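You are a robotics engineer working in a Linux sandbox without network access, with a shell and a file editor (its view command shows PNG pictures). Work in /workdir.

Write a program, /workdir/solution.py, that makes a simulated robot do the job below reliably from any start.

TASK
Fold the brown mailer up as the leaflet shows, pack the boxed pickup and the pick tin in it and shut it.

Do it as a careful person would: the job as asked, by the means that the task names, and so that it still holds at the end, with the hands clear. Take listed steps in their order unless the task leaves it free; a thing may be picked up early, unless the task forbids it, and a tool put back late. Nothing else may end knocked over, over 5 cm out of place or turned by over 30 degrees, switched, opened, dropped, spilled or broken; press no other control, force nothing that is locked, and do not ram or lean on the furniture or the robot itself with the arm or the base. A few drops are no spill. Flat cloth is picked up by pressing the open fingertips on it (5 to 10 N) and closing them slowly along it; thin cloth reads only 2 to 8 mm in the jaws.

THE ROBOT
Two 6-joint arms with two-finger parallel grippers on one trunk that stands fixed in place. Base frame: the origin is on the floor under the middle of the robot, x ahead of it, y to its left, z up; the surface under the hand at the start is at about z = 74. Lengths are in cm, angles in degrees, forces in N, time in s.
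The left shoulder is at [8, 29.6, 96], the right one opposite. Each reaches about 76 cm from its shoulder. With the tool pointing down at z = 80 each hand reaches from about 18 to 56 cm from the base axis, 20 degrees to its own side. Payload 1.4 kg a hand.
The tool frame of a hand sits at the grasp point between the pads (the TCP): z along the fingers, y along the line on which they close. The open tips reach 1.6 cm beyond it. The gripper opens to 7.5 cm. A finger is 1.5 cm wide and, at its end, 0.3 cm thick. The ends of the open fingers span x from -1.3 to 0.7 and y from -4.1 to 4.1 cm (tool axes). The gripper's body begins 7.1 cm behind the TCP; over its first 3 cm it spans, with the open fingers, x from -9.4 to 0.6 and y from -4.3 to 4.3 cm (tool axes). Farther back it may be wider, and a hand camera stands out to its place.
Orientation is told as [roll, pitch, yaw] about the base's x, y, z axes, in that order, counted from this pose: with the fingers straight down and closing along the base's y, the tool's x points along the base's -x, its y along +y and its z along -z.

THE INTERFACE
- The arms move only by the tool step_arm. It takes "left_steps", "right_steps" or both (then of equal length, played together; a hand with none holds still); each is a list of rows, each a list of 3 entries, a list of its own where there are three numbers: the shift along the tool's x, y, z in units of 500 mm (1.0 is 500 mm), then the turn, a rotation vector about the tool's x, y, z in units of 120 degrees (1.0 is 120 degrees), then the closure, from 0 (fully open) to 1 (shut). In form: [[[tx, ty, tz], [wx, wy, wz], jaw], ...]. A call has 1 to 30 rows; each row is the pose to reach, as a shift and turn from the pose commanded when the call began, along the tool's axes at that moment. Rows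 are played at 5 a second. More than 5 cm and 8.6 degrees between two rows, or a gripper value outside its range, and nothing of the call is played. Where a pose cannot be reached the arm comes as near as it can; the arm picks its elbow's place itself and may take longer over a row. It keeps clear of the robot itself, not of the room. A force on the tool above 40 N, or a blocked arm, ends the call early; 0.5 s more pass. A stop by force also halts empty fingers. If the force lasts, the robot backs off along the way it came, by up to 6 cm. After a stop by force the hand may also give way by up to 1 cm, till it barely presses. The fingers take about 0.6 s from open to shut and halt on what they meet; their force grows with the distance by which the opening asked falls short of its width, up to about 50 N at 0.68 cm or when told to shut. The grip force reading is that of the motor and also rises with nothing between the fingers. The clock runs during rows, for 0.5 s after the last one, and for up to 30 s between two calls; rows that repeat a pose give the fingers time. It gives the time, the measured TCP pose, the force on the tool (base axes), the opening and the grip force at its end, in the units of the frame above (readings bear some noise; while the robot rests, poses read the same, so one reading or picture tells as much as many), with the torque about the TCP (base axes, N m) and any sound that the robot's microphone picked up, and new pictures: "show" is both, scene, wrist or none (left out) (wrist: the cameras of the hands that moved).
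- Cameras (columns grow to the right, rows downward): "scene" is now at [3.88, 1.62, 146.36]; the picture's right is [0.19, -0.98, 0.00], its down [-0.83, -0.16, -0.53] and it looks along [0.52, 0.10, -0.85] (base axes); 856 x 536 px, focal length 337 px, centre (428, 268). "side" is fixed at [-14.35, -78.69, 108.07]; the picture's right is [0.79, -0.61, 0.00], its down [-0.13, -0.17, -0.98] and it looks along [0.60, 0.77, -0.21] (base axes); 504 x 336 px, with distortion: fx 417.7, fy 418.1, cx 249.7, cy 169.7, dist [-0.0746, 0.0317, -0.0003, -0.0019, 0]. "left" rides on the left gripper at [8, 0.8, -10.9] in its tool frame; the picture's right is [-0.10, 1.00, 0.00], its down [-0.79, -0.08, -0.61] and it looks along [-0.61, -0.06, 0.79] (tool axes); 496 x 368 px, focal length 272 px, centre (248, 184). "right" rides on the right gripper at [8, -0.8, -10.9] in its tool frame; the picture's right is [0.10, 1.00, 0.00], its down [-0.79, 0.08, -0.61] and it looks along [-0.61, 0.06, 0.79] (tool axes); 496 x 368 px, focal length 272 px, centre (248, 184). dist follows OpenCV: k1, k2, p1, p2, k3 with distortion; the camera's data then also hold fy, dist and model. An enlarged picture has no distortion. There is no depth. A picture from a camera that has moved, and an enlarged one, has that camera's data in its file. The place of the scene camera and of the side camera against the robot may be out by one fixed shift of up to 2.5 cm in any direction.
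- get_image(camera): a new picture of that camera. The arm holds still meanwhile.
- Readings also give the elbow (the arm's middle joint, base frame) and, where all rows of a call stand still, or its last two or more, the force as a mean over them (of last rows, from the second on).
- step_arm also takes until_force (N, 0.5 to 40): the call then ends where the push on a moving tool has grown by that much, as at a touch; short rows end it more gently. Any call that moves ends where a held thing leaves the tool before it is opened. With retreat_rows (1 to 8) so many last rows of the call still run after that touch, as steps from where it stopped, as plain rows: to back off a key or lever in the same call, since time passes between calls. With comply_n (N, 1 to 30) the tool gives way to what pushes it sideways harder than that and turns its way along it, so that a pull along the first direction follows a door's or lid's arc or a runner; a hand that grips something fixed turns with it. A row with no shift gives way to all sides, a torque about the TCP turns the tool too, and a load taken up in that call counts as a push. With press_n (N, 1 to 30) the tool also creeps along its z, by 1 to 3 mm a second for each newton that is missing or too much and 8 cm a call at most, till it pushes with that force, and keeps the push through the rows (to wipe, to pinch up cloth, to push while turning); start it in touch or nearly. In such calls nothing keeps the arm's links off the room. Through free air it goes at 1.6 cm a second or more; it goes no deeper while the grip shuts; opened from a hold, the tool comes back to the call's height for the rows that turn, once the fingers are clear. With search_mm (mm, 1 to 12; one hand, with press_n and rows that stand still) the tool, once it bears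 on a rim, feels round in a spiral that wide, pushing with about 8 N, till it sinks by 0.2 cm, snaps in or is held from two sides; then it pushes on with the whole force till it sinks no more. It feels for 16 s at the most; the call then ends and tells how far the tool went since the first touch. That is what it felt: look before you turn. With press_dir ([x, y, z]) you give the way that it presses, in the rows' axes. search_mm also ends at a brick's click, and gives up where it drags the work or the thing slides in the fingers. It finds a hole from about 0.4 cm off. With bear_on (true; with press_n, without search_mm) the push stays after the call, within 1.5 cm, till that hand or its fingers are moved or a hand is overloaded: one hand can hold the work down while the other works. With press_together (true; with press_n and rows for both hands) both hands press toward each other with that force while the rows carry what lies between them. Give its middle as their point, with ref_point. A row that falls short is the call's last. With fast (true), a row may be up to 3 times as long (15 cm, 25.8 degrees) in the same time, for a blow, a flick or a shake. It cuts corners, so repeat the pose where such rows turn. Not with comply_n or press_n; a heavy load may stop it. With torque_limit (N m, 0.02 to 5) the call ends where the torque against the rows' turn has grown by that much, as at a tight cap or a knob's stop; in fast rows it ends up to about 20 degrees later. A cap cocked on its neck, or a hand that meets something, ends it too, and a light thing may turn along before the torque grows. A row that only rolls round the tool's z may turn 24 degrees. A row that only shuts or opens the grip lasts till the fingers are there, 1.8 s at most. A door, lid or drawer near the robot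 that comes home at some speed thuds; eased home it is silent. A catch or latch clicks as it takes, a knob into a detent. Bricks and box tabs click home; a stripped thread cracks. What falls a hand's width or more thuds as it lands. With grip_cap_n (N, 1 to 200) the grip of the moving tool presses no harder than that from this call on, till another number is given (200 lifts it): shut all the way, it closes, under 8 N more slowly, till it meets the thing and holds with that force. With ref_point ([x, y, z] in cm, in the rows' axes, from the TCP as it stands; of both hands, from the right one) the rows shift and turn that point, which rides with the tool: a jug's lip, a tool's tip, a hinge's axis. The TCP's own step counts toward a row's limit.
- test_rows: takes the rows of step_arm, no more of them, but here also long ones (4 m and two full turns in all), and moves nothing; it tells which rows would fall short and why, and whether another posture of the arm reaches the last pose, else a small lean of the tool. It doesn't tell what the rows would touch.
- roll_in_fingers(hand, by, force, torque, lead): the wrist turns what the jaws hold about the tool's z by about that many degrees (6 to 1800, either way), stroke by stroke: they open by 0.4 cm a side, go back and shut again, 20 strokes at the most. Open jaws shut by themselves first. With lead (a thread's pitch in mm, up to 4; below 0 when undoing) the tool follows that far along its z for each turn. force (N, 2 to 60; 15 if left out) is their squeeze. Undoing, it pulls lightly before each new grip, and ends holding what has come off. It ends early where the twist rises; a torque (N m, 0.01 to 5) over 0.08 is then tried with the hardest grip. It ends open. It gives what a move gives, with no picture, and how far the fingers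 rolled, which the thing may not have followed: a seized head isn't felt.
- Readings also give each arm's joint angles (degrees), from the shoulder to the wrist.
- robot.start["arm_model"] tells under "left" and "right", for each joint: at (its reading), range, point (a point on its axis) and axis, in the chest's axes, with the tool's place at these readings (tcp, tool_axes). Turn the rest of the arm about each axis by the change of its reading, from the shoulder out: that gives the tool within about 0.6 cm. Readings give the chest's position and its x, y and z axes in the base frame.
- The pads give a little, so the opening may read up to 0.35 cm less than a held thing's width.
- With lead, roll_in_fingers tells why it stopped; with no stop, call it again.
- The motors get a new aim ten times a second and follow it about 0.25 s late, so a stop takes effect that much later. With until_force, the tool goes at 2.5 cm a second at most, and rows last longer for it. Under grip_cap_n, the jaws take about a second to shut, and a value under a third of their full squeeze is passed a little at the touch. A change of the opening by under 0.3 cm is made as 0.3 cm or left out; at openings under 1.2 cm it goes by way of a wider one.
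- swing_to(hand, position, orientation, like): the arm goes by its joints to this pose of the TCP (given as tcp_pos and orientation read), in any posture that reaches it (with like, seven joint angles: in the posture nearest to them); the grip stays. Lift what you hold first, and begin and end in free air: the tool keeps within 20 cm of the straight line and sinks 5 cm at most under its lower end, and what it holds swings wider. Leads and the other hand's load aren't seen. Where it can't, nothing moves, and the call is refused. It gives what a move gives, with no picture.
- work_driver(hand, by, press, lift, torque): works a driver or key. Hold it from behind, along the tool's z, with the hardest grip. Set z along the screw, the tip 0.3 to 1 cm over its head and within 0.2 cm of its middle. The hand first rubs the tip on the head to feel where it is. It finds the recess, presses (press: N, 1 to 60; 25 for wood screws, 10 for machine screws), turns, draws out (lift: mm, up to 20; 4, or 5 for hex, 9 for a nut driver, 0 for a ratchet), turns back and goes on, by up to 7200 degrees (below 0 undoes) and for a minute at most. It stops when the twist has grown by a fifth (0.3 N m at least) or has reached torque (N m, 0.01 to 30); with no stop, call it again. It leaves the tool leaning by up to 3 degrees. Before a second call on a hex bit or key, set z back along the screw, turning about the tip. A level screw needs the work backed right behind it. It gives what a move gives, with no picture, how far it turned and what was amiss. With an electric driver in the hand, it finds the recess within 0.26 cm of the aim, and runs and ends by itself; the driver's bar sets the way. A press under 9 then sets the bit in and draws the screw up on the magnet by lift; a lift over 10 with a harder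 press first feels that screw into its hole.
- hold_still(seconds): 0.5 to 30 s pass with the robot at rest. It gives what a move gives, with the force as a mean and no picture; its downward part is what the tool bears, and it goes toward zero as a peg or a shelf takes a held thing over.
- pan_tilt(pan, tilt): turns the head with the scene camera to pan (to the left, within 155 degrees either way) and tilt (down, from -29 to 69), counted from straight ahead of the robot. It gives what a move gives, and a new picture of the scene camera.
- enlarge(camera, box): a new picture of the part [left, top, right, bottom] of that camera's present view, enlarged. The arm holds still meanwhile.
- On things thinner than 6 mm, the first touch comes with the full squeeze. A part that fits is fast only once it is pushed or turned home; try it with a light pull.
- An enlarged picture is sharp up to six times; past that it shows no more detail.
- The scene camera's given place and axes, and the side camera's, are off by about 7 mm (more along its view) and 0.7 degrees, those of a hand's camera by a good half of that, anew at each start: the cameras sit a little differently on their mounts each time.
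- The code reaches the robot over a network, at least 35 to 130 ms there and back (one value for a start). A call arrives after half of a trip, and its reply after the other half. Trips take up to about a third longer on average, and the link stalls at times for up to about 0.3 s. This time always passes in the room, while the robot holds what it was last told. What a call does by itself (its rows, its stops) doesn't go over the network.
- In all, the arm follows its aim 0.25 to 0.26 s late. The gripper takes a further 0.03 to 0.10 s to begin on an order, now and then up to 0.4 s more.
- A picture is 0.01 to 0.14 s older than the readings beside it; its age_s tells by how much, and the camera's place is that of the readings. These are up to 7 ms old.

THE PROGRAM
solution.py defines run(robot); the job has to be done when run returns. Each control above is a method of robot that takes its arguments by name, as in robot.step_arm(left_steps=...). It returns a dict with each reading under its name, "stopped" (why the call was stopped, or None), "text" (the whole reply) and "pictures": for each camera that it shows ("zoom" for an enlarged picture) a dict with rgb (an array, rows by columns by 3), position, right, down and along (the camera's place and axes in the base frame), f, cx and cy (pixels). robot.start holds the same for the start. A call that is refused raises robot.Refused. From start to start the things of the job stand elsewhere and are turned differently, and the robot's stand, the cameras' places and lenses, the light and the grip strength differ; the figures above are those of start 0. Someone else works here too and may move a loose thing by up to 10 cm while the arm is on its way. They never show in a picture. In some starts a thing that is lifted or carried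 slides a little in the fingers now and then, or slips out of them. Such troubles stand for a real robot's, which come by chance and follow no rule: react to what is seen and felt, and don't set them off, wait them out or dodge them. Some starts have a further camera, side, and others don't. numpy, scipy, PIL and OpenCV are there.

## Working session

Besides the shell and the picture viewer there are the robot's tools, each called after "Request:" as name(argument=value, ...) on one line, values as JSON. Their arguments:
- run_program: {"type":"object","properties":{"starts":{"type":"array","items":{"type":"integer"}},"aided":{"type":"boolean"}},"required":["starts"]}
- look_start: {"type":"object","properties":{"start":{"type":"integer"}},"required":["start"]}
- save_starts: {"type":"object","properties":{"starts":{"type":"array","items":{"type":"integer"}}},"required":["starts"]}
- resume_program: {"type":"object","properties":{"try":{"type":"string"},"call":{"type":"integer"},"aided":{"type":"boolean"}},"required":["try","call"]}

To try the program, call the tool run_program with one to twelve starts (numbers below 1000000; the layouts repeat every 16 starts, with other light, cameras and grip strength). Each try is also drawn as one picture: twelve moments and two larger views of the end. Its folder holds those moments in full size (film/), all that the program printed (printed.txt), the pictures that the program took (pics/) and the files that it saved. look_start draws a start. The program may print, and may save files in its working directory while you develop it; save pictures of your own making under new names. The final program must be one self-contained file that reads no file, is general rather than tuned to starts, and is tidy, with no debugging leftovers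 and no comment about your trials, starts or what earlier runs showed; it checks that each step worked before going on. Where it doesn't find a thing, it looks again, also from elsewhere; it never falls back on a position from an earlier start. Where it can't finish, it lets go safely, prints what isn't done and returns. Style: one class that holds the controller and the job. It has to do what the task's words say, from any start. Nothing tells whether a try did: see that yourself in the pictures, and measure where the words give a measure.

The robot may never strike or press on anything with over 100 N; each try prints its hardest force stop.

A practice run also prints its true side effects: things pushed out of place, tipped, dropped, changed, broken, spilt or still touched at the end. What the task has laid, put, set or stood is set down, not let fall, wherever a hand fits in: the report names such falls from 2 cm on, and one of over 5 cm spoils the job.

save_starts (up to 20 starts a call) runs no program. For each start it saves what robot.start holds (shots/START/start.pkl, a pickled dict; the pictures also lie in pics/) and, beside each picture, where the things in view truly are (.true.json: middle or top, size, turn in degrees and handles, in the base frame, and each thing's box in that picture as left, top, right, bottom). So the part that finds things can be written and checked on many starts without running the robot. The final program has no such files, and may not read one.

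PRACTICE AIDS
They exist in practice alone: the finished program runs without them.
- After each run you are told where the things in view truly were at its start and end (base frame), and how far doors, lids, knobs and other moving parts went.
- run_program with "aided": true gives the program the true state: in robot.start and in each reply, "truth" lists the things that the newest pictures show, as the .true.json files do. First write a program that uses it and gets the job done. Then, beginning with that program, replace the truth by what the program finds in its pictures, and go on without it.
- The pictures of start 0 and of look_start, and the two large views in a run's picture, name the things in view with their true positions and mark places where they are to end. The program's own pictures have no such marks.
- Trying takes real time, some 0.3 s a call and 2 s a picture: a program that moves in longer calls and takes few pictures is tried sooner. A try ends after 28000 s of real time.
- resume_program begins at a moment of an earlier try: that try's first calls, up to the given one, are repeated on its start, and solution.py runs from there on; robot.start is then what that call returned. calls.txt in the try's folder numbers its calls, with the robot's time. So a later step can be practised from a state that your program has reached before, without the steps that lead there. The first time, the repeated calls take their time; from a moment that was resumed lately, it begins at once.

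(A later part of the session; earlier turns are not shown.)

```bash
cd /workdir && cat src/30_setup.py src/50_pack.py src/60_close.py src/70_job.py src/90_run.py
```

```text
    # ------------------------------------------------------------------ getting ready

    def move_away(self, goals):
        """Raise the hands, then take them to these waypoints."""
        paths = {}
        for hand, goal in goals.items():
            position, axes = true_pose(hand, *self.read_pose(hand), self.state[ARM[hand]])
            tip = position + axes @ TIP
            paths[hand] = [Way(vec(tip[0], tip[1], max(tip[2], TABLE + 13)), axes, self.gap[hand], 4.5), goal]
        try:
            self.move(paths, grip_cap_n=200)
        except Upset:
            self.move({hand: [goal] for hand, goal in goals.items()})
        for hand in goals:
            (position, axes), (wanted, wanted_axes) = self.read_pose(hand), self.command[hand]
            if np.linalg.norm(position - wanted) > 0.7 or np.linalg.norm(turn_of(axes @ wanted_axes.T)) > 2.5:
                self.command[hand] = position, axes

    def stand_back(self):
        """Take the hands out of the scene camera's view of the table."""
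        self.move_away({hand: Way(vec(32, -46 * hand, TABLE + 28), SQUARE @ grip(hand, 70, 30, 0), OPEN, 4.5) for hand in NAME})

    def park(self, *hands):
        """Take the hands to the mailer's sides, where their cameras see it."""
        origin = self.frame()[0]
        self.move_away({hand: Way(vec(np.clip(origin[0] - 3, 30, 40), origin[1] - 27 * hand, TABLE + 15),
                                  SQUARE @ grip(hand, 168, 10, 0), OPEN, 4.5) for hand in hands or NAME})

    def survey(self):
        """Find the flat blank, the table's edges and what stands on the table."""
        self.stand_back()
        for pan in (0, 30, -30):
            self.scene = self.call('pan_tilt', pan=pan, tilt=62)['pictures']['scene']
            view = self.view_of(self.scene)
            self.state[BLANK][:3] = 38, 0, 0
            self.state[BLANK][:3], score = self.find_mailer(view, range(0, 360, 5), 36)
            self.loosen(PLACE, (5, 5, 10))
            if score > 0.35 and self.fit(self.scene_view(self.corners()), WIDE):
                self.map_table(self.view_of(self.scene))
                return
        raise Unfinished('the mailer was not found')

    def calibrate(self):
        """Look at the flat blank from many poses, to learn how the hands are off."""
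        middle = vec(*np.clip(self.state[BLANK][:2], (34, -7), (40, 7)), TABLE)
        for (ahead, aside, height), *orientation in SIGHTS:
            self.move({hand: [Way(middle + (ahead, -aside * hand, height), SQUARE @ grip(hand, *orientation), OPEN, 4.5)]
                       for hand in NAME})
            for hand in NAME:
                view = self.wrist_view(hand)
                self.fit_fingertips(view)
                self.fit(view, WIDE)

    def plan(self):
        """Choose the leading hand and two places for the mailer: a near one to raise the back wall,
        and a farther one for the rest. The table has to bear the fingertips, and the hands need room."""
        def lack(field, need, place, points):
            spots = vec(*place[:2], 0) + np.pad(points, ((0, 0), (0, 1))) @ SQUARE.T
            return max(0, need - np.nan_to_num(sample(field, cells_of(spots)[None]), nan=-9).min())

        def cost(option):
            hand, near, far = option
            lacks = (lack(self.support, 1.6, near, [(5 * hand, -8), (18.5 * hand, 0), (-22.5 * hand, 0)]),
                     lack(self.support, 2, far, [(25, 0), (-25, 0), (9, -6), (-9, -6)]),
                     lack(self.clearing, 1.5, near, [(x, 29.7) for x in (-7, 0, 7)] + [(14, 21), (-14, 21)]),
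                     lack(self.clearing, 0, near, [(x * hand, 28) for x in range(10, 36, 5)]),
                     lack(self.clearing, 0, far, [(x, min(abs(x) + 2, 20)) for x in range(-35, 36, 5)]))
            return 10 * sum(lacks) + abs(near[0] - 32.5) + abs(far[0] - 39.5) + 0.2 * (abs(near[1]) + abs(far[1])) + 0.5 * (hand == LEFT)

        return min(((hand, vec(x, y, -90), vec(far, y * share, -90)) for hand in NAME for x in np.arange(28.5, 39, 0.5)
                    for y in range(-12, 13, 2) for far in (38.5, 39.5, 41) for share in (1, 0.5)), key=cost)

    def bring_to(self, goal):
        """Slide the mailer until it lies at goal = (x, y, yaw), if it isn't about there."""
        def arrived():
            miss = goal - self.state[PLACE]
            return abs(miss[0]) < 1.4 and abs(miss[1]) < 2.2 and abs(wrap(miss[2])) < 4.5

        self.achieve('the mailer is not in reach', arrived, self.slide_box if self.angle('front') > 65 else self.slide_blank, goal, tries=10)

    def slide_box(self, goal):
        """Take the standing front wall between the fingers and slide the mailer by it."""
        hand, start = self.nearer_hand(), self.state[PLACE]
        self.take_front_wall(hand)
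        for share in np.linspace(0.25, 1, 4):
            self.state[PLACE] = start + share * np.r_[(goal - start)[:2], wrap(goal[2] - start[2])]
            self.go(hand, self.by_front_wall(hand, 4.8, 0, 1))
        self.leave_front_wall(hand)

    def stroke(self, goal):
        """Where one stroke toward goal leaves the blank, and the fingertips' tracks and axes for it.
        The farther apart they press, the better the blank turns; but the table has to bear them."""
        origin, frame = self.frame()
        yaw = self.state[BLANK][2]
        wanted = wrap(goal[2] - yaw)
        sense = 1 if wanted > 0 else -1
        askew = (sense * (yaw + 90) + 62) % 90 - 62
        twist = sense * min(abs(wanted), 52 - askew)
        middles = origin + frame @ MIDDLE, vec(*goal[:2], TABLE) + turn([0, 0, goal[2]]) @ MIDDLE
        across = np.round(frame.T @ turn([0, 0, sense * askew]) @ (0, 1, 0))
        shares = np.linspace(0, 1, int(max(np.linalg.norm(middles[1] - middles[0]), abs(twist) / 4) / 2) + 3)
        for spread in (15, 13, 11, 8):
            tracks = {hand: [self.on_card(hand, middles[0] + (middles[1] - middles[0]) * share - turn([0, 0, yaw + twist * share])
                                          @ (hand * spread * across + abs(across[0]) * MIDDLE)) for share in shares] for hand in NAME}
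            if all(room(hand, [way.point], way.axes) > 8 and sample(self.support, cells_of([[way.point]])) > 1
                   for hand, track in tracks.items() for way in track):
                break
        return np.r_[(middles[1] - turn([0, 0, yaw + twist]) @ MIDDLE)[:2], wrap(yaw + twist)], tracks

    @staticmethod
    def on_card(hand, spot):
        """A waypoint with the shut fingers pressed on flat card, leaning clear of the other hand."""
        axes = SQUARE @ grip(hand, 180, 36, np.interp(spot[0], (32, 54), (0, -25)))
        return Way(spot + UP * (CARD + clearance(axes, 0) - 0.25), axes, 0, 2, -7 * UP)

    def slide_blank(self, goal):
        """One stroke toward goal = (x, y, yaw), with a fingertip of each hand pressed on the card."""
        stop, tracks = self.stroke(goal)
        self.move({hand: [track[0]._replace(point=track[0].point + UP * height, speed=speed, force=-force * UP)
                          for height, speed, force in ((10, 4.5, 0), (1.5, 3, 0), (0, 0.7, 0), (0, 0.7, 7))] for hand, track in tracks.items()})
        self.glance()
        paths = {hand: [after._replace(force=after.force + 4 * unit(after.point - before.point)) for before, after in zip(track, track[1:])]
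                 for hand, track in tracks.items()}
        self.state[PLACE] = stop
        for _ in range(4):
            self.move(paths)
            self.fit(self.follow_mailer())
            miss = np.r_[(stop - self.state[PLACE])[:2], wrap(stop[2] - self.state[PLACE][2])]
            self.dbg2.append(miss.round(1))
            if (np.abs(miss) < (0.6, 0.6, 1.5)).all() or abs(miss[2]) > 15 or abs(wrap(stop[2] - goal[2])) > 1:
                break
            for hand, (*_, end) in paths.items():
                more = vec(*miss[:2], 0) + np.cross(UP * np.radians(miss[2]), end.point - self.frame()[0])
                paths[hand] = [end._replace(point=end.point + np.clip(more, -2, 2), speed=1)]
        self.move({hand: self.lift_off(hand, 10) for hand in NAME})

    # ------------------------------------------------------------------ packing

    def locate(self, hand):
        """Where a hand's item lies: by the scene camera, or else by the cameras of the hands."""
        self.stand_back()
        place = self.find_item(hand, self.scene_view())
        for spot in ((30, 40), (45, 35), (30, 15), (42, 5)):
            if place is None:
                self.go(hand, Way(vec(spot[0], -spot[1] * hand, TABLE + 26), SQUARE @ grip(hand, 90, 20, 0), OPEN, 4.5))
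                place = self.find_item(hand, self.wrist_view(hand))
        if place is None:
            raise Unfinished(f'the {ITEM[hand].name} was not found')
        return place

    def on_item(self, hand, place):
        """The waypoint at which the open fingers stand round an item."""
        item = ITEM[hand]
        middle = vec(*place[:2], TABLE + item.grip_height)
        radial = atan2(*(middle - shoulder(hand))[1::-1])
        headings = place[2] + vec(0, 180) if item.length else radial + vec(0, 40, -40, 80, -80)
        options = [tool(fin, back) for back in (33, 20, 45) for fin in sorted(headings, key=lambda fin: abs(wrap(fin - radial)))]
        axes = easiest(hand, [middle, middle + 8 * UP], options)
        return Way(middle + item.nearer * unit(axes[:, 0] * (1, 1, 0)), axes, OPEN, 1.5)

    def pick_up(self, hand, place):
        """Take an item, with a look from just above it; returns the waypoint of the grip."""
        for _ in range(4):
            way = self.on_item(hand, place)
            self.go(hand, way._replace(point=way.point + UP - 8 * way.axes[:, 2], speed=4.5))
            place, before = self.find_item(hand, self.wrist_view(hand)), place
            if place is None:
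                raise Upset('the item is gone')
            if np.linalg.norm(place[:2] - before[:2]) < 2.5:
                break
        way = self.on_item(hand, place)
        self.go(hand, way._replace(point=way.point + UP - 4 * way.axes[:, 2], speed=3), way)
        self.go(hand, *[way._replace(gap=0)] * 3, grip_cap_n=15)
        if abs(self.width(hand) - ITEM[hand].width + 0.1) > 0.5:
            raise Upset('the grip missed')
        self.carrying = True
        return way._replace(gap=0)

    def set_down(self, hand, way):
        self.go(hand, way._replace(point=way.point + 1.7 * UP, speed=1.5), way._replace(speed=0.5))
        self.carrying = False
        way = way._replace(gap=self.width(hand) + 0.8)
        self.go(hand, way, way, way, way._replace(point=way.point + 3.5 * UP, speed=1.5))

    def leeway(self, hand):
        """For each cell of the map, how far an item there keeps from the room that the folding needs."""
        work = [vec(*place[:2], 0) + SQUARE @ (x, y, 0) for place in (self.near, self.far) for x in (-33, 33) for y in (-20, 32)]
        return distance_to(filled([cells_of(np.vstack([work, self.corners()]))])) - ITEM[hand].length / 2 - 3

    def clear_table(self):
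        for hand in NAME:
            self.achieve(f'the {ITEM[hand].name} is in the way',
                         lambda: sample(self.leeway(hand), cells_of(self.locate(hand)[:2])[None, None]) > 0, self.set_aside, hand)

    def set_aside(self, hand):
        reach = np.linalg.norm((MAP - shoulder(hand))[..., :2], axis=2)
        lacks = 2 - self.leeway(hand), 6 - self.support, 9 - self.clearing, reach - 50, 32 - MAP[..., 0]
        costs = np.linalg.norm(MAP[..., :2] - (42, self.near[1] - 40 * hand), axis=2) + 10 * np.maximum(lacks, 0).sum(0)
        spot = MAP.reshape(-1, 3)[costs.argmin()]
        held = self.pick_up(hand, self.locate(hand))
        aside = held._replace(point=vec(*spot[:2], held.point[2]), axes=tool(-20 * hand, atan2(-held.axes[2, 0], -held.axes[2, 2])))
        self.go(hand, held._replace(point=held.point + 1.7 * UP), aside._replace(point=aside.point + 1.7 * UP, speed=3))
        self.set_down(hand, aside)

    def packed(self, hand):
        origin, frame = self.frame()
        view = self.mailer_view()
        pixels = patches(self.colours(view)[hand])[:1]
        if not pixels:
            return False
        x, y, _ = (unproject(view, pixels[0].mean(0), ITEM[hand].height) - origin) @ frame
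        return abs(x) < 7 and abs(y) < 4

    def pack(self, hand):
        """Carry an item low to the mailer's side, lift it in there, clear of the lid, and set it down."""
        item = ITEM[hand]
        held = self.pick_up(hand, self.locate(hand))
        axes, (x, y), height = grip(hand, 90, atan2(-held.axes[2, 0], -held.axes[2, 2]), 0), item.berth, item.grip_height + CARD
        self.go(hand, held._replace(point=held.point + 1.7 * UP), self.at((20 * hand, -2, height + 1.5), axes),
                self.at((20 * hand, -2, height + 8.7), axes))
        self.glance()
        self.go(hand, self.at((x, -2, height + 8.7), axes), self.at((x, y, height + 8.2), axes))
        self.set_down(hand, self.at((x, y, height), axes))
        self.go(hand, self.at((x, y - 2, 12), axes, self.gap[hand], 2))

    # ------------------------------------------------------------------ shutting

    def on_lid(self, point, axes, gap=0.0, speed=3.0, force=(0, 0, 0), lid=None):
        """A waypoint that rides with the lid, told as if the lid stood upright."""
        tipped = turn([self.angle('back') - 90 + (self.angle('lid') if lid is None else lid), 0, 0])
        return self.at(HINGE + tipped @ (point - HINGE), tipped @ axes, gap, speed, tipped @ force)

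    def by_lid_side(self, hand, aside, gap, speed=2.0, force=(0, 0, 0)):
        """A waypoint with the fingers on both faces of the upright lid and its flat wing."""
        return self.on_lid(vec(hand * aside, 5.64, 10.3), grip(hand, 180, 65, 0), gap, speed, force, 0)

    def behind_tuck(self, hand, angle, radius=5.2, push=0.0, speed=1.0):
        along, onward = vec(0, -sin(angle), cos(angle)), vec(0, -cos(angle), -sin(angle))
        axes = grip(hand, 180, 52, np.interp(angle, (70, 170), (-3, -32)))
        return self.on_lid(vec(-2.5 * hand, 5.64, 18.04) + radius * along - 0.5 * onward, axes, 0, speed, push * onward, 0)

    def behind_wing(self, hand, angle, radius=4.6, push=0.0, speed=1.0):
        along, onward = vec(hand * cos(angle), -sin(angle), 0), vec(-hand * sin(angle), -cos(angle), 0)
        axes = grip(hand, 90, np.interp(angle, (20, 75, 150), (11, 28, 50)), 62)
        return self.on_lid(vec(8.2 * hand, 5.64, 12.1) + radius * along - 0.6 * onward, axes, 0, speed, push * onward, 0)

    def by_front_wall(self, hand, height, gap, speed=2.0, ahead=0.0, force=0.0):
        lean = turn([90 - self.angle('front'), 0, 0])
        return self.at(lean @ (3.5 * hand, ahead, height) - (0, 5.64, 0), lean @ grip(hand, 180, 30, 0), gap, speed, -force * UP)

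    def take_front_wall(self, hand):
        self.go(hand, self.by_front_wall(hand, 12, 3.5, 4.5, -3), self.by_front_wall(hand, 8.3, 3.5))
        self.glance()
        self.go(hand, self.by_front_wall(hand, 4.8, 3.5))
        self.go(hand, *[self.by_front_wall(hand, 4.8, 0)] * 2, grip_cap_n=25)

    def leave_front_wall(self, hand):
        self.go(hand, *[self.by_front_wall(hand, 4.8, 3)] * 3, self.by_front_wall(hand, 8.3, 3), self.by_front_wall(hand, 12, 3, 3, -3))

    def over_corner(self, hand, lid, along, gap, lean, force=1.5, speed=1.0):
        """A waypoint with the far fingertip on the lid, along from its hinge, and the near one before the tuck."""
        outward = vec(0, cos(lid), sin(lid))
        far = HINGE + (hand, 0, 0) + along * vec(0, -sin(lid), cos(lid)) + 0.3 * outward
        return self.at(far - gap / 2 * vec(0, cos(lean), -sin(lean)), grip(hand, 180, 35, lean), gap, speed, -force * UP)

    def squeezing(self, hand, lid, lean, tuck=118, radius=3.5):
        """over_corner() with the near fingertip folding the tuck, so that the two pushes balance."""
        slope = 90 - lid - lean
        return self.over_corner(hand, lid, 11 - radius * sin(tuck - slope) / sin(slope), radius * sin(tuck) / sin(slope) + 0.4, lean, 5)

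    def fold_tuck(self, hand):
        """Fold the tuck flap, but not so far that it loses its spring: that is what keeps the lid shut."""
        self.go(-hand, self.by_lid_side(-hand, 18, 4, 4.5), self.by_lid_side(-hand, 7.1, 4))
        self.go(-hand, *[self.by_lid_side(-hand, 7.1, 0)] * 2, grip_cap_n=40)
        behind = self.behind_tuck(hand, -18, speed=2)
        self.go(hand, behind._replace(point=behind.point + (-3, -11 * hand, 3), speed=4.5),
                behind._replace(point=behind.point + 3 * UP), behind)
        for angle in range(10, 131, 15):
            push = np.interp(angle, (10, 50, 100), (4, 5, 4))
            self.move({hand: [self.behind_tuck(hand, angle, push=push)],
                       -hand: [self.by_lid_side(-hand, 7.1, 0, force=vec(0, 0.7 * push * cos(angle), 0))]})
        self.wait(8)
        back = [self.behind_tuck(hand, angle) for angle in (110, 90, 70, 55)]
        self.move({hand: back + [back[-1]._replace(point=back[-1].point + (0, -10 * hand, 3), speed=3)],
                   -hand: [self.by_lid_side(-hand, 7.1, 0)]})
        self.go(-hand, *[self.by_lid_side(-hand, 7.1, 3)] * 3, self.by_lid_side(-hand, 18, 3))
        self.expect({'tuck': 76})

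    def fold_wing(self, hand):
        self.take_front_wall(-hand)
        self.go(-hand, self.by_front_wall(-hand, 4.8, 0, force=6))
        outside = self.behind_wing(hand, -22, 8, speed=3)
        self.go(hand, outside._replace(point=outside.point + (0, -3 * hand, 3), speed=4.5), outside, self.behind_wing(hand, -22),
                *[self.behind_wing(hand, angle, push=1 + angle / 60) for angle in range(5, 171, 15)])
        self.wait(10)
        back = [self.behind_wing(hand, angle) for angle in (150, 130, 110, 90, 70)]
        self.go(hand, *back, back[-1]._replace(point=back[-1].point + (0, -8 * hand, 3), speed=3))
        self.leave_front_wall(-hand)
        self.expect({('wing', hand): 95})

    def shut_lid(self, hand):
        """Lower the lid with the tuck flap squeezed in, so that it enters behind the front wall; then press it home."""
        above = self.over_corner(hand, -4, 14.5, 5.4, 0, 0, 3)
        self.go(hand, above._replace(point=above.point + (-2, -14 * hand, 0), speed=4.5), above, grip_cap_n=20)
        self.go(hand, self.over_corner(hand, -4, 12, 5.4, 0, 2), self.over_corner(hand, -4, 11, 5.4, 0, 3),
                self.over_corner(hand, -3, 10, 5, 0, 4),
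                *[self.squeezing(hand, lid, np.interp(lid, (0, 35, 62), (0, 3, -22)), 118, 4.1)
                  for lid in (2, 8, 16, 24, 35, 42, 48, 54, 58, 62)],
                *[self.over_corner(hand, lid, 6.2, gap, lean, force) for lid, gap, lean, force in
                  ((64, 5.5, -4, 4), (66, OPEN, 0, 4), (78, OPEN, 0, 4), (88, OPEN, 0, 5), (90, OPEN, 0, 10))])
        self.wait(10)
        self.go(hand, self.over_corner(hand, 80, 6.2, OPEN, 0, 0))
        self.go(hand, *self.lift_off(hand, 20))
        self.expect({'lid': 90, 'tuck': 90})

    # ------------------------------------------------------------------ the job

    def withdraw(self):
        """Let go of whatever the hands hold and draw them back along their fingers."""
        self.carrying = False
        for hand in NAME:
            position, axes = true_pose(hand, *self.read_pose(hand), self.state[ARM[hand]])
            here = Way(position + axes @ TIP, axes, min(OPEN, self.width(hand) + 1.5) if self.width(hand) > 0.15 else 0, 1.5)
            try:
                self.go(hand, here, here, here._replace(point=here.point - 7 * axes[:, 2] + UP))
            except Upset:
                pass

    def achieve(self, trouble, done, step, argument, place=None, tries=4):
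        """Do a step, with the mailer at its place, and look, until it is done."""
        for _ in range(tries):
            if done():
                return
            if place is not None:
                self.bring_to(place)
            try:
                step(argument)
            except Upset:
                self.withdraw()
            self.look()
        if not done():
            raise Unfinished(trouble)

    def prepare(self):
        self.survey()
        self.calibrate()
        self.lead, self.near, self.far = self.plan()
        self.clear_table()
        self.bring_to(self.near)
        self.calibrate()
        self.clear_table()
        self.look()

    def nearer_hand(self):
        return LEFT if self.frame()[0][1] > 2 else RIGHT

    def stages(self):
        """What may be left undone, the test of it, the step for it, its hand and the mailer's place."""
        lead, far = self.lead, self.far
        yield 'the back wall is not up', lambda: self.angle('back') > 65, self.raise_back, lead, self.near
        yield 'the back wall is not up', lambda: self.angle(('wing', lead)) < 6, self.crease_back, lead, far
        yield 'the front wall is not up', lambda: self.angle('front') > 65, self.raise_front, lead, far
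        for hand in (lead, -lead):
            yield (f'the {NAME[hand]} ears are not in',
                   lambda: min(self.angle(('front ear', hand)), self.angle(('back ear', hand))) > EAR_IN, self.fold_ears, hand, far)
        for hand in (lead, -lead):
            yield f'the {NAME[hand]} side is not locked', lambda: hand in self.locked, self.fold_side, hand, far
        for hand in NAME:
            yield f'the {ITEM[hand].name} is not packed', lambda: self.packed(hand), self.pack, hand, far
        yield 'the tuck flap is not folded', lambda: self.angle('tuck') > 60, self.fold_tuck, self.nearer_hand(), far
        for hand in NAME:
            yield f'the {NAME[hand]} wing is not folded', lambda: self.angle(('wing', hand)) > 86, self.fold_wing, hand, far
        yield 'the lid is not shut', lambda: self.angle('lid') > 84, self.shut_lid, self.nearer_hand(), far


def run(robot):
    job = MailerJob(robot)
    try:
        job.prepare()
        for stage in job.stages():
            job.achieve(*stage)
    except (Unfinished, Upset) as trouble:
        job.withdraw()
        print('Not done:', trouble)
```

```bash
cd /workdir && cat src/40_fold.py; cat dev/l; cat dev/sub.py; cat dev/tail.py
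```

```text
    # ------------------------------------------------------------------ folding

    def angle(self, panel):
        return self.state[BLANK][2 + INDEX[panel]]

    def place_of(self, panel, angles=()):
        """A panel's rotation and shift in the mailer's frame, with some creases set anew."""
        blank = np.r_[0, 0, 0, self.state[BLANK][3:]]
        for name, value in dict(angles).items():
            blank[2 + INDEX[name]] = value
        turns, shifts = shape_of(blank)
        return turns[INDEX[panel]], shifts[INDEX[panel]] - TABLE * UP

    def hold_down(self, hand, spot, axes, gap=0.0, force=16, height=11, brace=0):
        """Press fingertips on flat card; brace is how hard they also pull it toward the front."""
        touch = vec(*spot, CARD + clearance(axes, gap) - 0.2)
        self.go(hand, self.at((*spot, height), axes, gap, 4.5), self.at(touch + 1.5 * UP, axes, gap),
                self.at(touch, axes, gap, 0.7), self.at(touch, axes, gap, 0.5, (0, -brace, -force)))
        self.glance()

    def lift_off(self, hand, height=11):
        point, axes = self.tip(hand)
        return [self.at(point + UP * 1.5, axes, self.gap[hand], 1), self.at((*point[:2], max(height, point[2] + 2)), axes, self.gap[hand])]

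    def by_flap(self, flap, reach, height, side, speed, inward=0, down=0):
        """A waypoint for the shut fingers' leading corner, reach outward of a flap's crease."""
        crease, outward, lean = flap
        axes = lean(side)
        return self.at(crease + (reach + 0.3) * outward + (height + clearance(axes, 0)) * UP, axes, 0, speed,
                       -inward * outward - down * UP)

    def pry_up(self, hand, flap, length, force=9, last=40):
        """Push on a flat flap's edge and raise it by friction, so that its crease sets a little."""
        self.go(hand, self.by_flap(flap, length + 0.7, 1.5, -5, 3), self.by_flap(flap, length + 0.7, -0.1, -5, 0.5, 0, 11),
                self.by_flap(flap, length - 0.4, -0.1, -5, 0.7, force, 11), self.by_flap(flap, length - 0.4, -0.1, -5, 0.25, force, 3))
        path = [self.by_flap(flap, (length - 0.4) * cos(angle), (length - 0.4) * sin(angle), -5, 0.4,
                             force * cos(angle), force * sin(angle) - 3) for angle in np.linspace(0, last, 5)[1:]]
        self.go(hand, *path, *path[-1:] * 3)
        self.go(hand, self.by_flap(flap, length + 1.5, length * sin(last), 10, 1))

    def riding(self, panel, point, axes, angles):
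        """The pose in the mailer's frame of something that is fixed to a panel, told in flat coordinates."""
        turned, shift = self.place_of(panel, angles)
        return turned @ point + shift, turned @ axes

    def behind_lid(self, hand, angle, tilt=0, aside=7, speed=1.5, radius=6.2):
        """A waypoint for the shut fingers behind the lid, with the back wall at angle and the floor
        tilted up about the front crease. The lid's own crease gives a little."""
        lean = angle + tilt
        axes = grip(hand, 90, np.interp(lean, (0, 30, 90, 140), (10, 7, 2, -5)), np.interp(lean, (45, 75, 110, 140, 150), (78, 65, 45, 33, 22)))
        lid = angle + np.interp(radius, (0, 6.2), (0, min(8, 0.3 * lean)))
        point = vec(hand * aside, 11.28 + 6.9 * cos(angle) + radius * cos(lid) + 0.4 * sin(lid),
                    6.9 * sin(angle) + radius * sin(lid) - 0.4 * cos(lid))
        point = turn([tilt, 0, 0]) @ point + (0, -5.64, CARD / 2)
        return self.at(point, axes, 0, speed)

    def roll_up(self, flap, length, first, last, push=3):
        """Waypoints that raise a flap's lifted edge by friction and then push on its face."""
        crease, outward, lean = flap
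        path = []
        for angle in np.linspace(first, last, 10):
            axes = lean(np.interp(angle, (25, 80), (8, 30)))
            along = cos(angle) * outward + sin(angle) * UP
            onward = cos(angle) * UP - sin(angle) * outward
            by_edge = length * along + min(1.6, length * sin(angle) - 0.5) * axes[:, 2] + 0.7 * axes[:, 1] * np.sign(axes[:, 1] @ outward)
            by_face = (length - 1.3) * along - 0.5 * onward
            point = by_edge + (by_face - by_edge) * np.interp(angle, (60, 90), (0, 1))
            force = 2.5 * onward - np.interp(angle, (10, 70), (push, 0)) * along
            path.append(self.at(crease + point + CARD / 2 * UP, axes, 0, 0.8, force))
        return path

    def behind_ear(self, hand, wall, angle, radius=3.9, speed=1.0, push=2.0):
        """A waypoint for the shut fingers on the outer face of a standing wall's ear. They push low and rise,
        or the wall would lean in and dig the ear into the side."""
        toward = 1 if wall == 'front' else -1
        along, onward = vec(hand * cos(angle), toward * sin(angle), 0), vec(-hand * sin(angle), toward * cos(angle), 0)
        lean = 90 - self.angle(wall)
        height = max(1.2, 1.5 + radius * sin(min(angle, 90)) * sin(max(lean, 10)))
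        point = vec(9 * hand, -toward * (5.64 + height * sin(lean)), height) + radius * along - 0.6 * onward
        if wall == 'back':
            axes = grip(hand, 90, np.interp(angle, (20, 75, 130), (5, 28, 42)), np.interp(angle, (75, 130), (60, 50)))
        else:
            axes = grip(hand, 180, 40, np.interp(angle, (30, 110), (-18, 0)))
        return self.at(point, axes, 0, speed, push * onward)

    def rolling(self, hand, outer, top, inner, radius, lean, gap):
        """A waypoint with the inner fingertip on a side's inner wall, when its creases stand at these angles."""
        def toward(angle):
            return vec(hand * cos(angle), 0, sin(angle))

        onward = toward(outer + top + inner + 90)
        point = (vec(9.33 * hand, 1.9, CARD / 2) + 6.9 * toward(outer) + 0.69 * toward(outer + top)
                 + radius * toward(outer + top + inner) - 0.25 * onward + gap / 2 * toward(-lean))
        push = np.interp(top + inner, (40, 60, 145, 165), (0, 2, 2, 0))
        return self.at(point, grip(hand, 90, np.interp(outer, (6, 60), (15, 44)), lean), gap, 1, push * onward)

    def on_ear(self, hand, wall, angle, gap, above=0.0, speed=1.0):
        ear, toward = (wall + ' ear', hand), 1 if wall == 'back' else -1
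        point, _ = self.riding(ear, vec(12 * hand, 9.8 * toward, 0), np.eye(3), {wall: angle, ear: 88})
        return self.at(point + above * UP, grip(hand, 90, angle - 40 if wall == 'back' else 114 - max(angle, 76), 0), gap, speed)

    def square_wall(self, hand, wall):
        """Take a wall by its ear, stand it up until the ear meets the floor, and ease it back a little.
        Leaning out, it would raise its ears against a side's top; leaning in, it would stand under that."""
        first = self.angle(wall)
        self.go(hand, self.on_ear(hand, wall, first, 3.5, 7, 4), self.on_ear(hand, wall, first, 3.5, 0, 1.5))
        self.shut(hand, self.on_ear(hand, wall, first, 0), 30)
        self.go(hand, *[self.on_ear(hand, wall, angle, 0, 0, 0.6) for angle in np.linspace(first, 97, 4)[1:]])
        (point, axes), outward = self.tip(hand), 1 if wall == 'front' else -1
        crease, asked, eased = vec(0, -5.64 * outward, CARD / 2), 0, 0
        while eased < 3.4 and asked < 11:
            asked += 4.2 - eased
            swing = turn([outward * asked, 0, 0])
            self.go(hand, self.at(crease + swing @ (point - crease), swing @ axes, 0, 0.3))
            eased = outward * turn_of(self.tip(hand)[1] @ axes.T)[0]
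        self.go(hand, *[self.at(*self.tip(hand), 3.5)] * 3, self.on_ear(hand, wall, 87, 3.5, 7, 2))
        self.expect({wall: 87})

    def astride(self, hand, height, gap, force=0, speed=0.6, lean=0):
        """A waypoint with the fingers on both faces of a side and the palm over its top."""
        point = (hand * (9.5 - max(gap, 1) / 2 - 4 * sin(min(lean, 0))), 1.9, height)
        return self.at(point, grip(hand, 90, 44, lean), gap, speed, -force * UP)._replace(part=PALM)

    def press_tabs(self, hand):
        """Close a rolled side. Its tabs drag on the floor, so the hand rolls outward, which lifts the inner
        finger. Then the palm presses on its top, and the jaws draw the tabs over their slots, until they click."""
        before = self.clicks
        for height, gap, lean in ((2.7, 3.2, -6), (2.8, 2.6, -6), (2.9, 2.1, -3), (3, 1.6, 0), (3, 1.2, 3), (3, 0.75, 3)):
            self.go(hand, *[self.astride(hand, height, gap, lean=lean)] * 2, grip_cap_n=25)
        for gap, force in ((1.3, 3), (1.3, 12), (0.75, 12), (0.75, 18), (1.5, 22), (0.75, 22), (1.3, 26)):
            if self.clicks == before:
                self.go(hand, *[self.astride(hand, 2.3, gap, force)] * 3, grip_cap_n=30)
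        if self.clicks > before:
            self.locked.add(hand)
            self.go(hand, *[self.astride(hand, 2.3, 1.3, 18)] * 3)
        self.go(hand, self.astride(hand, 3, self.gap[hand], 0, 1.5))

    def reaching(self, hand, points, fin, back, side):
        """The least backward lean, from back on, at which a hand reaches these points of the mailer's frame."""
        origin, frame = self.frame()
        points = [origin + frame @ point for point in points]
        return next((lean for lean in range(back, 50, 3) if room(hand, points, frame @ grip(hand, fin, lean, side)) > 12), 50)

    def get_under_lid(self, hand):
        """Pry a wing up a little and slide the fingers under it."""
        back = self.reaching(-hand, [vec(0.5 * hand, 18.5, z) for z in (0, 8)], 90, 25, 15)
        self.hold_down(-hand, (0.5 * hand, 18.5), grip(-hand, 90, back, 15), height=8)
        back = self.reaching(hand, [vec(13 * hand, 18.7, z) for z in (0, 6)], 90, 18, -5)
        flap = (vec(8.2 * hand, 18.7, 0), vec(hand, 0, 0), lambda side: grip(hand, 90, back, side))
        self.go(hand, self.by_flap(flap, 7, 6, 0, 4.5))
        for _ in range(3):
            self.pry_up(hand, flap, 5.85)
            if self.raised(hand, ('wing', hand), 12) > 6:
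                break
        self.go(hand, self.by_flap(flap, 7, 1.5, 40, 2), self.by_flap(flap, 6.8, 0.1, 40, 0.7),
                self.by_flap(flap, 4.4, 0.1, 52, 0.7), self.by_flap(flap, 4.7, 0.1, 55, 0.7))
        self.go(-hand, *self.lift_off(-hand, 5))

    def raise_back(self, hand):
        """Tilt the floor against the held front wall, so that that crease sets too; then sweep the
        back wall over in two goes, for the holding hand has to get out of the lid's way."""
        self.get_under_lid(hand)
        self.expect({'back': 6})
        self.hold_down(-hand, (5 * hand, -8), grip(-hand, 180, 30, 15), height=5)
        tilting = [self.behind_lid(hand, min(10, tilt / 2), tilt, 9) for tilt in (8, 15, 22, 30, 38, 45)]
        self.go(hand, self.behind_lid(hand, 2, 5, 12.3, 1), self.behind_lid(hand, 3, 6, 9, 1), *tilting)
        self.wait(8)
        self.go(hand, *tilting[-2::-1])
        self.go(-hand, *self.lift_off(-hand, 7))
        self.expect({'front': 20, 'back': 10, 'lid': 3})
        self.hold_down(-hand, (4 * hand, -2), grip(-hand, 180, 28, -14), height=7)
        self.go(hand, *[self.behind_lid(hand, angle, 0, 9) for angle in range(15, 101, 10)])
        self.wait(4)
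        self.go(hand, *[self.behind_lid(hand, angle, 0, 9) for angle in (90, 75, 60, 48)])
        self.go(-hand, *self.lift_off(-hand, 7))
        self.expect({'back': 52})
        self.hold_down(-hand, (-18.5 * hand, 0), grip(-hand, 180, 38, 0), OPEN, 22, 7)
        sweep = [self.behind_lid(hand, angle, 0, np.interp(angle, (55, 100), (9, 6))) for angle in range(55, 146, 10)]
        self.go(hand, *sweep)
        self.wait(10)
        self.go(hand, *sweep[-2:1:-1], self.behind_lid(hand, 72, aside=17))
        self.move({each: self.lift_off(each) for each in NAME})
        self.expect({'back': 82, 'lid': 0})

    def by_wing(self, hand, back, wing, gap, above=0.0, speed=1.5):
        """A waypoint with the end of a wing between the jaws."""
        axes = turn([-90, 0, 0]) @ grip(hand, 180, 30, 0)
        point, axes = self.riding(('wing', hand), vec(12.8 * hand, 18 + above, 0), axes, {'back': back, 'lid': 0, ('wing', hand): wing})
        return self.at(point, axes, gap, speed)

    def crease_back(self, hand):
        """Press the back wall nearly flat, so that it will stay upright; then straighten the pried wing,
        which would be in the way of the side."""
        self.hold_down(-hand, (-18.5 * hand, 0), grip(-hand, 180, 38, 0), OPEN, 22, 9)
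        first = self.angle('back') - 10
        self.go(hand, self.behind_lid(hand, first, aside=19, speed=4.5), self.behind_lid(hand, first, aside=6, speed=3),
                *[self.behind_lid(hand, angle, aside=6) for angle in (90, 100, 115)])
        self.go(hand, *[self.behind_lid(hand, angle, 0, 6, 1, -5.9 / cos(angle) - 6.9)._replace(force=-force * UP)
                        for angle, force in ((122, 2), (130, 4), (140, 8), (148, 12), (155, 15))])
        self.wait(12)
        self.go(hand, *[self.behind_lid(hand, angle, 0, 6, 1, -0.7) for angle in (145, 130, 115, 100, 88)])
        self.go(hand, self.behind_lid(hand, 85, 0, 19, 3, 0))
        back, wing = 93, self.angle(('wing', hand))
        self.go(hand, self.by_wing(hand, back, wing, 4.5, 7, 4)._replace(point=self.at((19 * hand, 4, 18), np.eye(3)).point),
                self.by_wing(hand, back, wing, 4.5, 5), self.by_wing(hand, back, wing, 4.5))
        self.shut(hand, self.by_wing(hand, back, wing, 0), 40)
        self.go(hand, *[self.by_wing(hand, *angles, 0) for angles in ((108, 5), (118, -12), (118, -24))])
        self.wait(3)
        self.go(hand, *[self.by_wing(hand, *angles, 0) for angles in ((118, -12), (105, -2), (80, -2))])
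        self.go(hand, *[self.by_wing(hand, 80, -2, 3)] * 3, self.at((18 * hand, 5, 14), grip(hand, 170, 30, 0), 3))
        self.go(-hand, *self.lift_off(-hand))
        self.expect({'back': 80, 'lid': 0, ('wing', hand): 0, 'front': 18, **{('back ear', side): -20 for side in NAME}})

    def on_front(self, hand, angle, force=0):
        """A waypoint with the shut fingers on the front wall's outer face; they push as steeply as friction allows."""
        point = vec(2 * hand, -5.64 - 5.9 * cos(angle) - 0.4 * sin(angle), CARD / 2 + 5.9 * sin(angle) - 0.4 * cos(angle))
        axes = grip(hand, 180, 35, np.interp(angle, (110, 140), (-30, -39)))
        return self.at(point, axes, 0, 0.8, force * vec(0, sin(158 - angle), -cos(158 - angle)))

    def raise_front(self, hand):
        self.hold_down(-hand, (-2.3 * hand, 2.6), grip(-hand, 180, 42, -9), 0, 24, brace=3)
        flap = (vec(2 * hand, -5.64, 0), vec(0, -1, 0), lambda side: grip(hand, 180, 33, -side))
        self.go(hand, self.by_flap(flap, 7.5, 9, 5, 4.5), self.by_flap(flap, 7.5, 1.0, 5, 1.5),
                *self.roll_up(flap, 6.81, self.angle('front') + 3, 100), self.on_front(hand, 115, 4))
        self.expect({'front': 112})
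        self.glance()
        for angle, force in ((130, 7), (141, 11), (149, 14), (155, 15)):
            self.go(hand, self.on_front(hand, angle, force))
        self.wait(12)
        self.go(hand, *[self.on_front(hand, angle) for angle in (145, 135, 120, 105, 90, 80)])
        for each in (hand, -hand):
            self.go(each, *self.lift_off(each))
        self.expect({'front': 90, **{('front ear', side): -20 for side in NAME}})

    def fold_ears(self, hand):
        self.hold_down(-hand, (-4 * hand, -1), grip(-hand, 180, 20, 0), 0, 20, 13)
        for wall in ('back', 'front'):
            ear = (wall + ' ear', hand)
            if self.angle(ear) > EAR_IN:
                continue
            first = min(self.angle(ear), 0) - 24
            outside = self.behind_ear(hand, wall, first + 3, 7, 3, 0)
            self.go(hand, outside._replace(point=outside.point + (0, -3 * hand, 9), speed=4.5), outside,
                    self.behind_ear(hand, wall, first, push=0), *[self.behind_ear(hand, wall, angle) for angle in np.linspace(first + 25, 155, 12)])
            self.wait(6)
            back = [self.behind_ear(hand, wall, angle, push=0) for angle in (140, 120, 100, 80, 65)]
            self.go(hand, *back, back[-1]._replace(point=back[-1].point + (0, -7 * hand, 5), speed=3))
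            self.expect({ear: 88})
        for each in (hand, -hand):
            self.go(each, *self.lift_off(each, 13))

    def fold_side(self, hand):
        """Go under a side's end, stand its outer wall up, roll the inner wall over the ears and lock it."""
        def flap(y):
            return vec(16.3 * hand, y, 0), vec(hand, 0, 0), lambda side: grip(hand, 90, 15, side)

        parts = [(part, hand) for part in ('outer', 'top', 'inner')]
        self.hold_down(-hand, (-4.5 * hand, -2.5), grip(-hand, 90, 17, 10), 0, 20, 13)
        self.go(hand, self.by_flap(flap(0), 8, 9, 0, 4.5))
        for _ in range(3 if sum(map(self.angle, parts)) < 25 else 0):
            self.pry_up(hand, flap(0), 7.28, 9, 52)
            if self.raised(hand, parts[2], 14) > 6:
                break
        if not self.locked and self.angle(parts[0]) < 25:
            for wall in ('front', 'back'):
                self.square_wall(hand, wall)
        self.expect(dict(zip(parts, (50, 50, 45))), 30)
        self.go(hand, *[self.by_flap(flap(1.9), *way) for way in ((8.5, 9, 20, 4.5), (8.5, 1.5, 40, 2), (8.2, 0.1, 40, 0.7), (5.5, 0.1, 48, 0.7))],
                *[self.rolling(hand, *stage) for stage in ROLL], grip_cap_n=200)
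        for _ in range(2):
            if hand not in self.locked:
                self.press_tabs(hand)
        if hand in self.locked:
            self.go(hand, self.astride(hand, 3, 1, 0, 1.5)._replace(gap=3), self.astride(hand, 11, 1, 0, 2)._replace(gap=3))
            self.expect({'front': 89, 'back': 89, **dict(zip(parts, (90, 86, 94)))}, 1)
        else:
            self.go(hand, *[self.rolling(hand, *stage) for stage in ROLL[:4:-1]], grip_cap_n=200)
        self.go(-hand, *self.lift_off(-hand))
#!/bin/bash
cd /workdir; d=$(ls -d runs/* | sort -t/ -k2 -n | tail -${1:-1}); for x in $d; do echo "== $x"; cat $x/log.txt $x/printed.txt 2>/dev/null | cut -c1-220; done
def sub(f,a,b):
    f=f if '/' in f else __import__('glob').glob('/workdir/src/'+f+'*')[0]
    s=open(f).read(); assert s.count(a)==1,(f,a,s.count(a)); open(f,'w').write(s.replace(a,b))

_run=run
def run(robot):
    try: _run(robot)
    except Abort: pass
```

```bash
cd /workdir && dev/mk full && echo ok && ls runs | tail -3
```

```text
ok
095_start8
096_start8
097_start8
```

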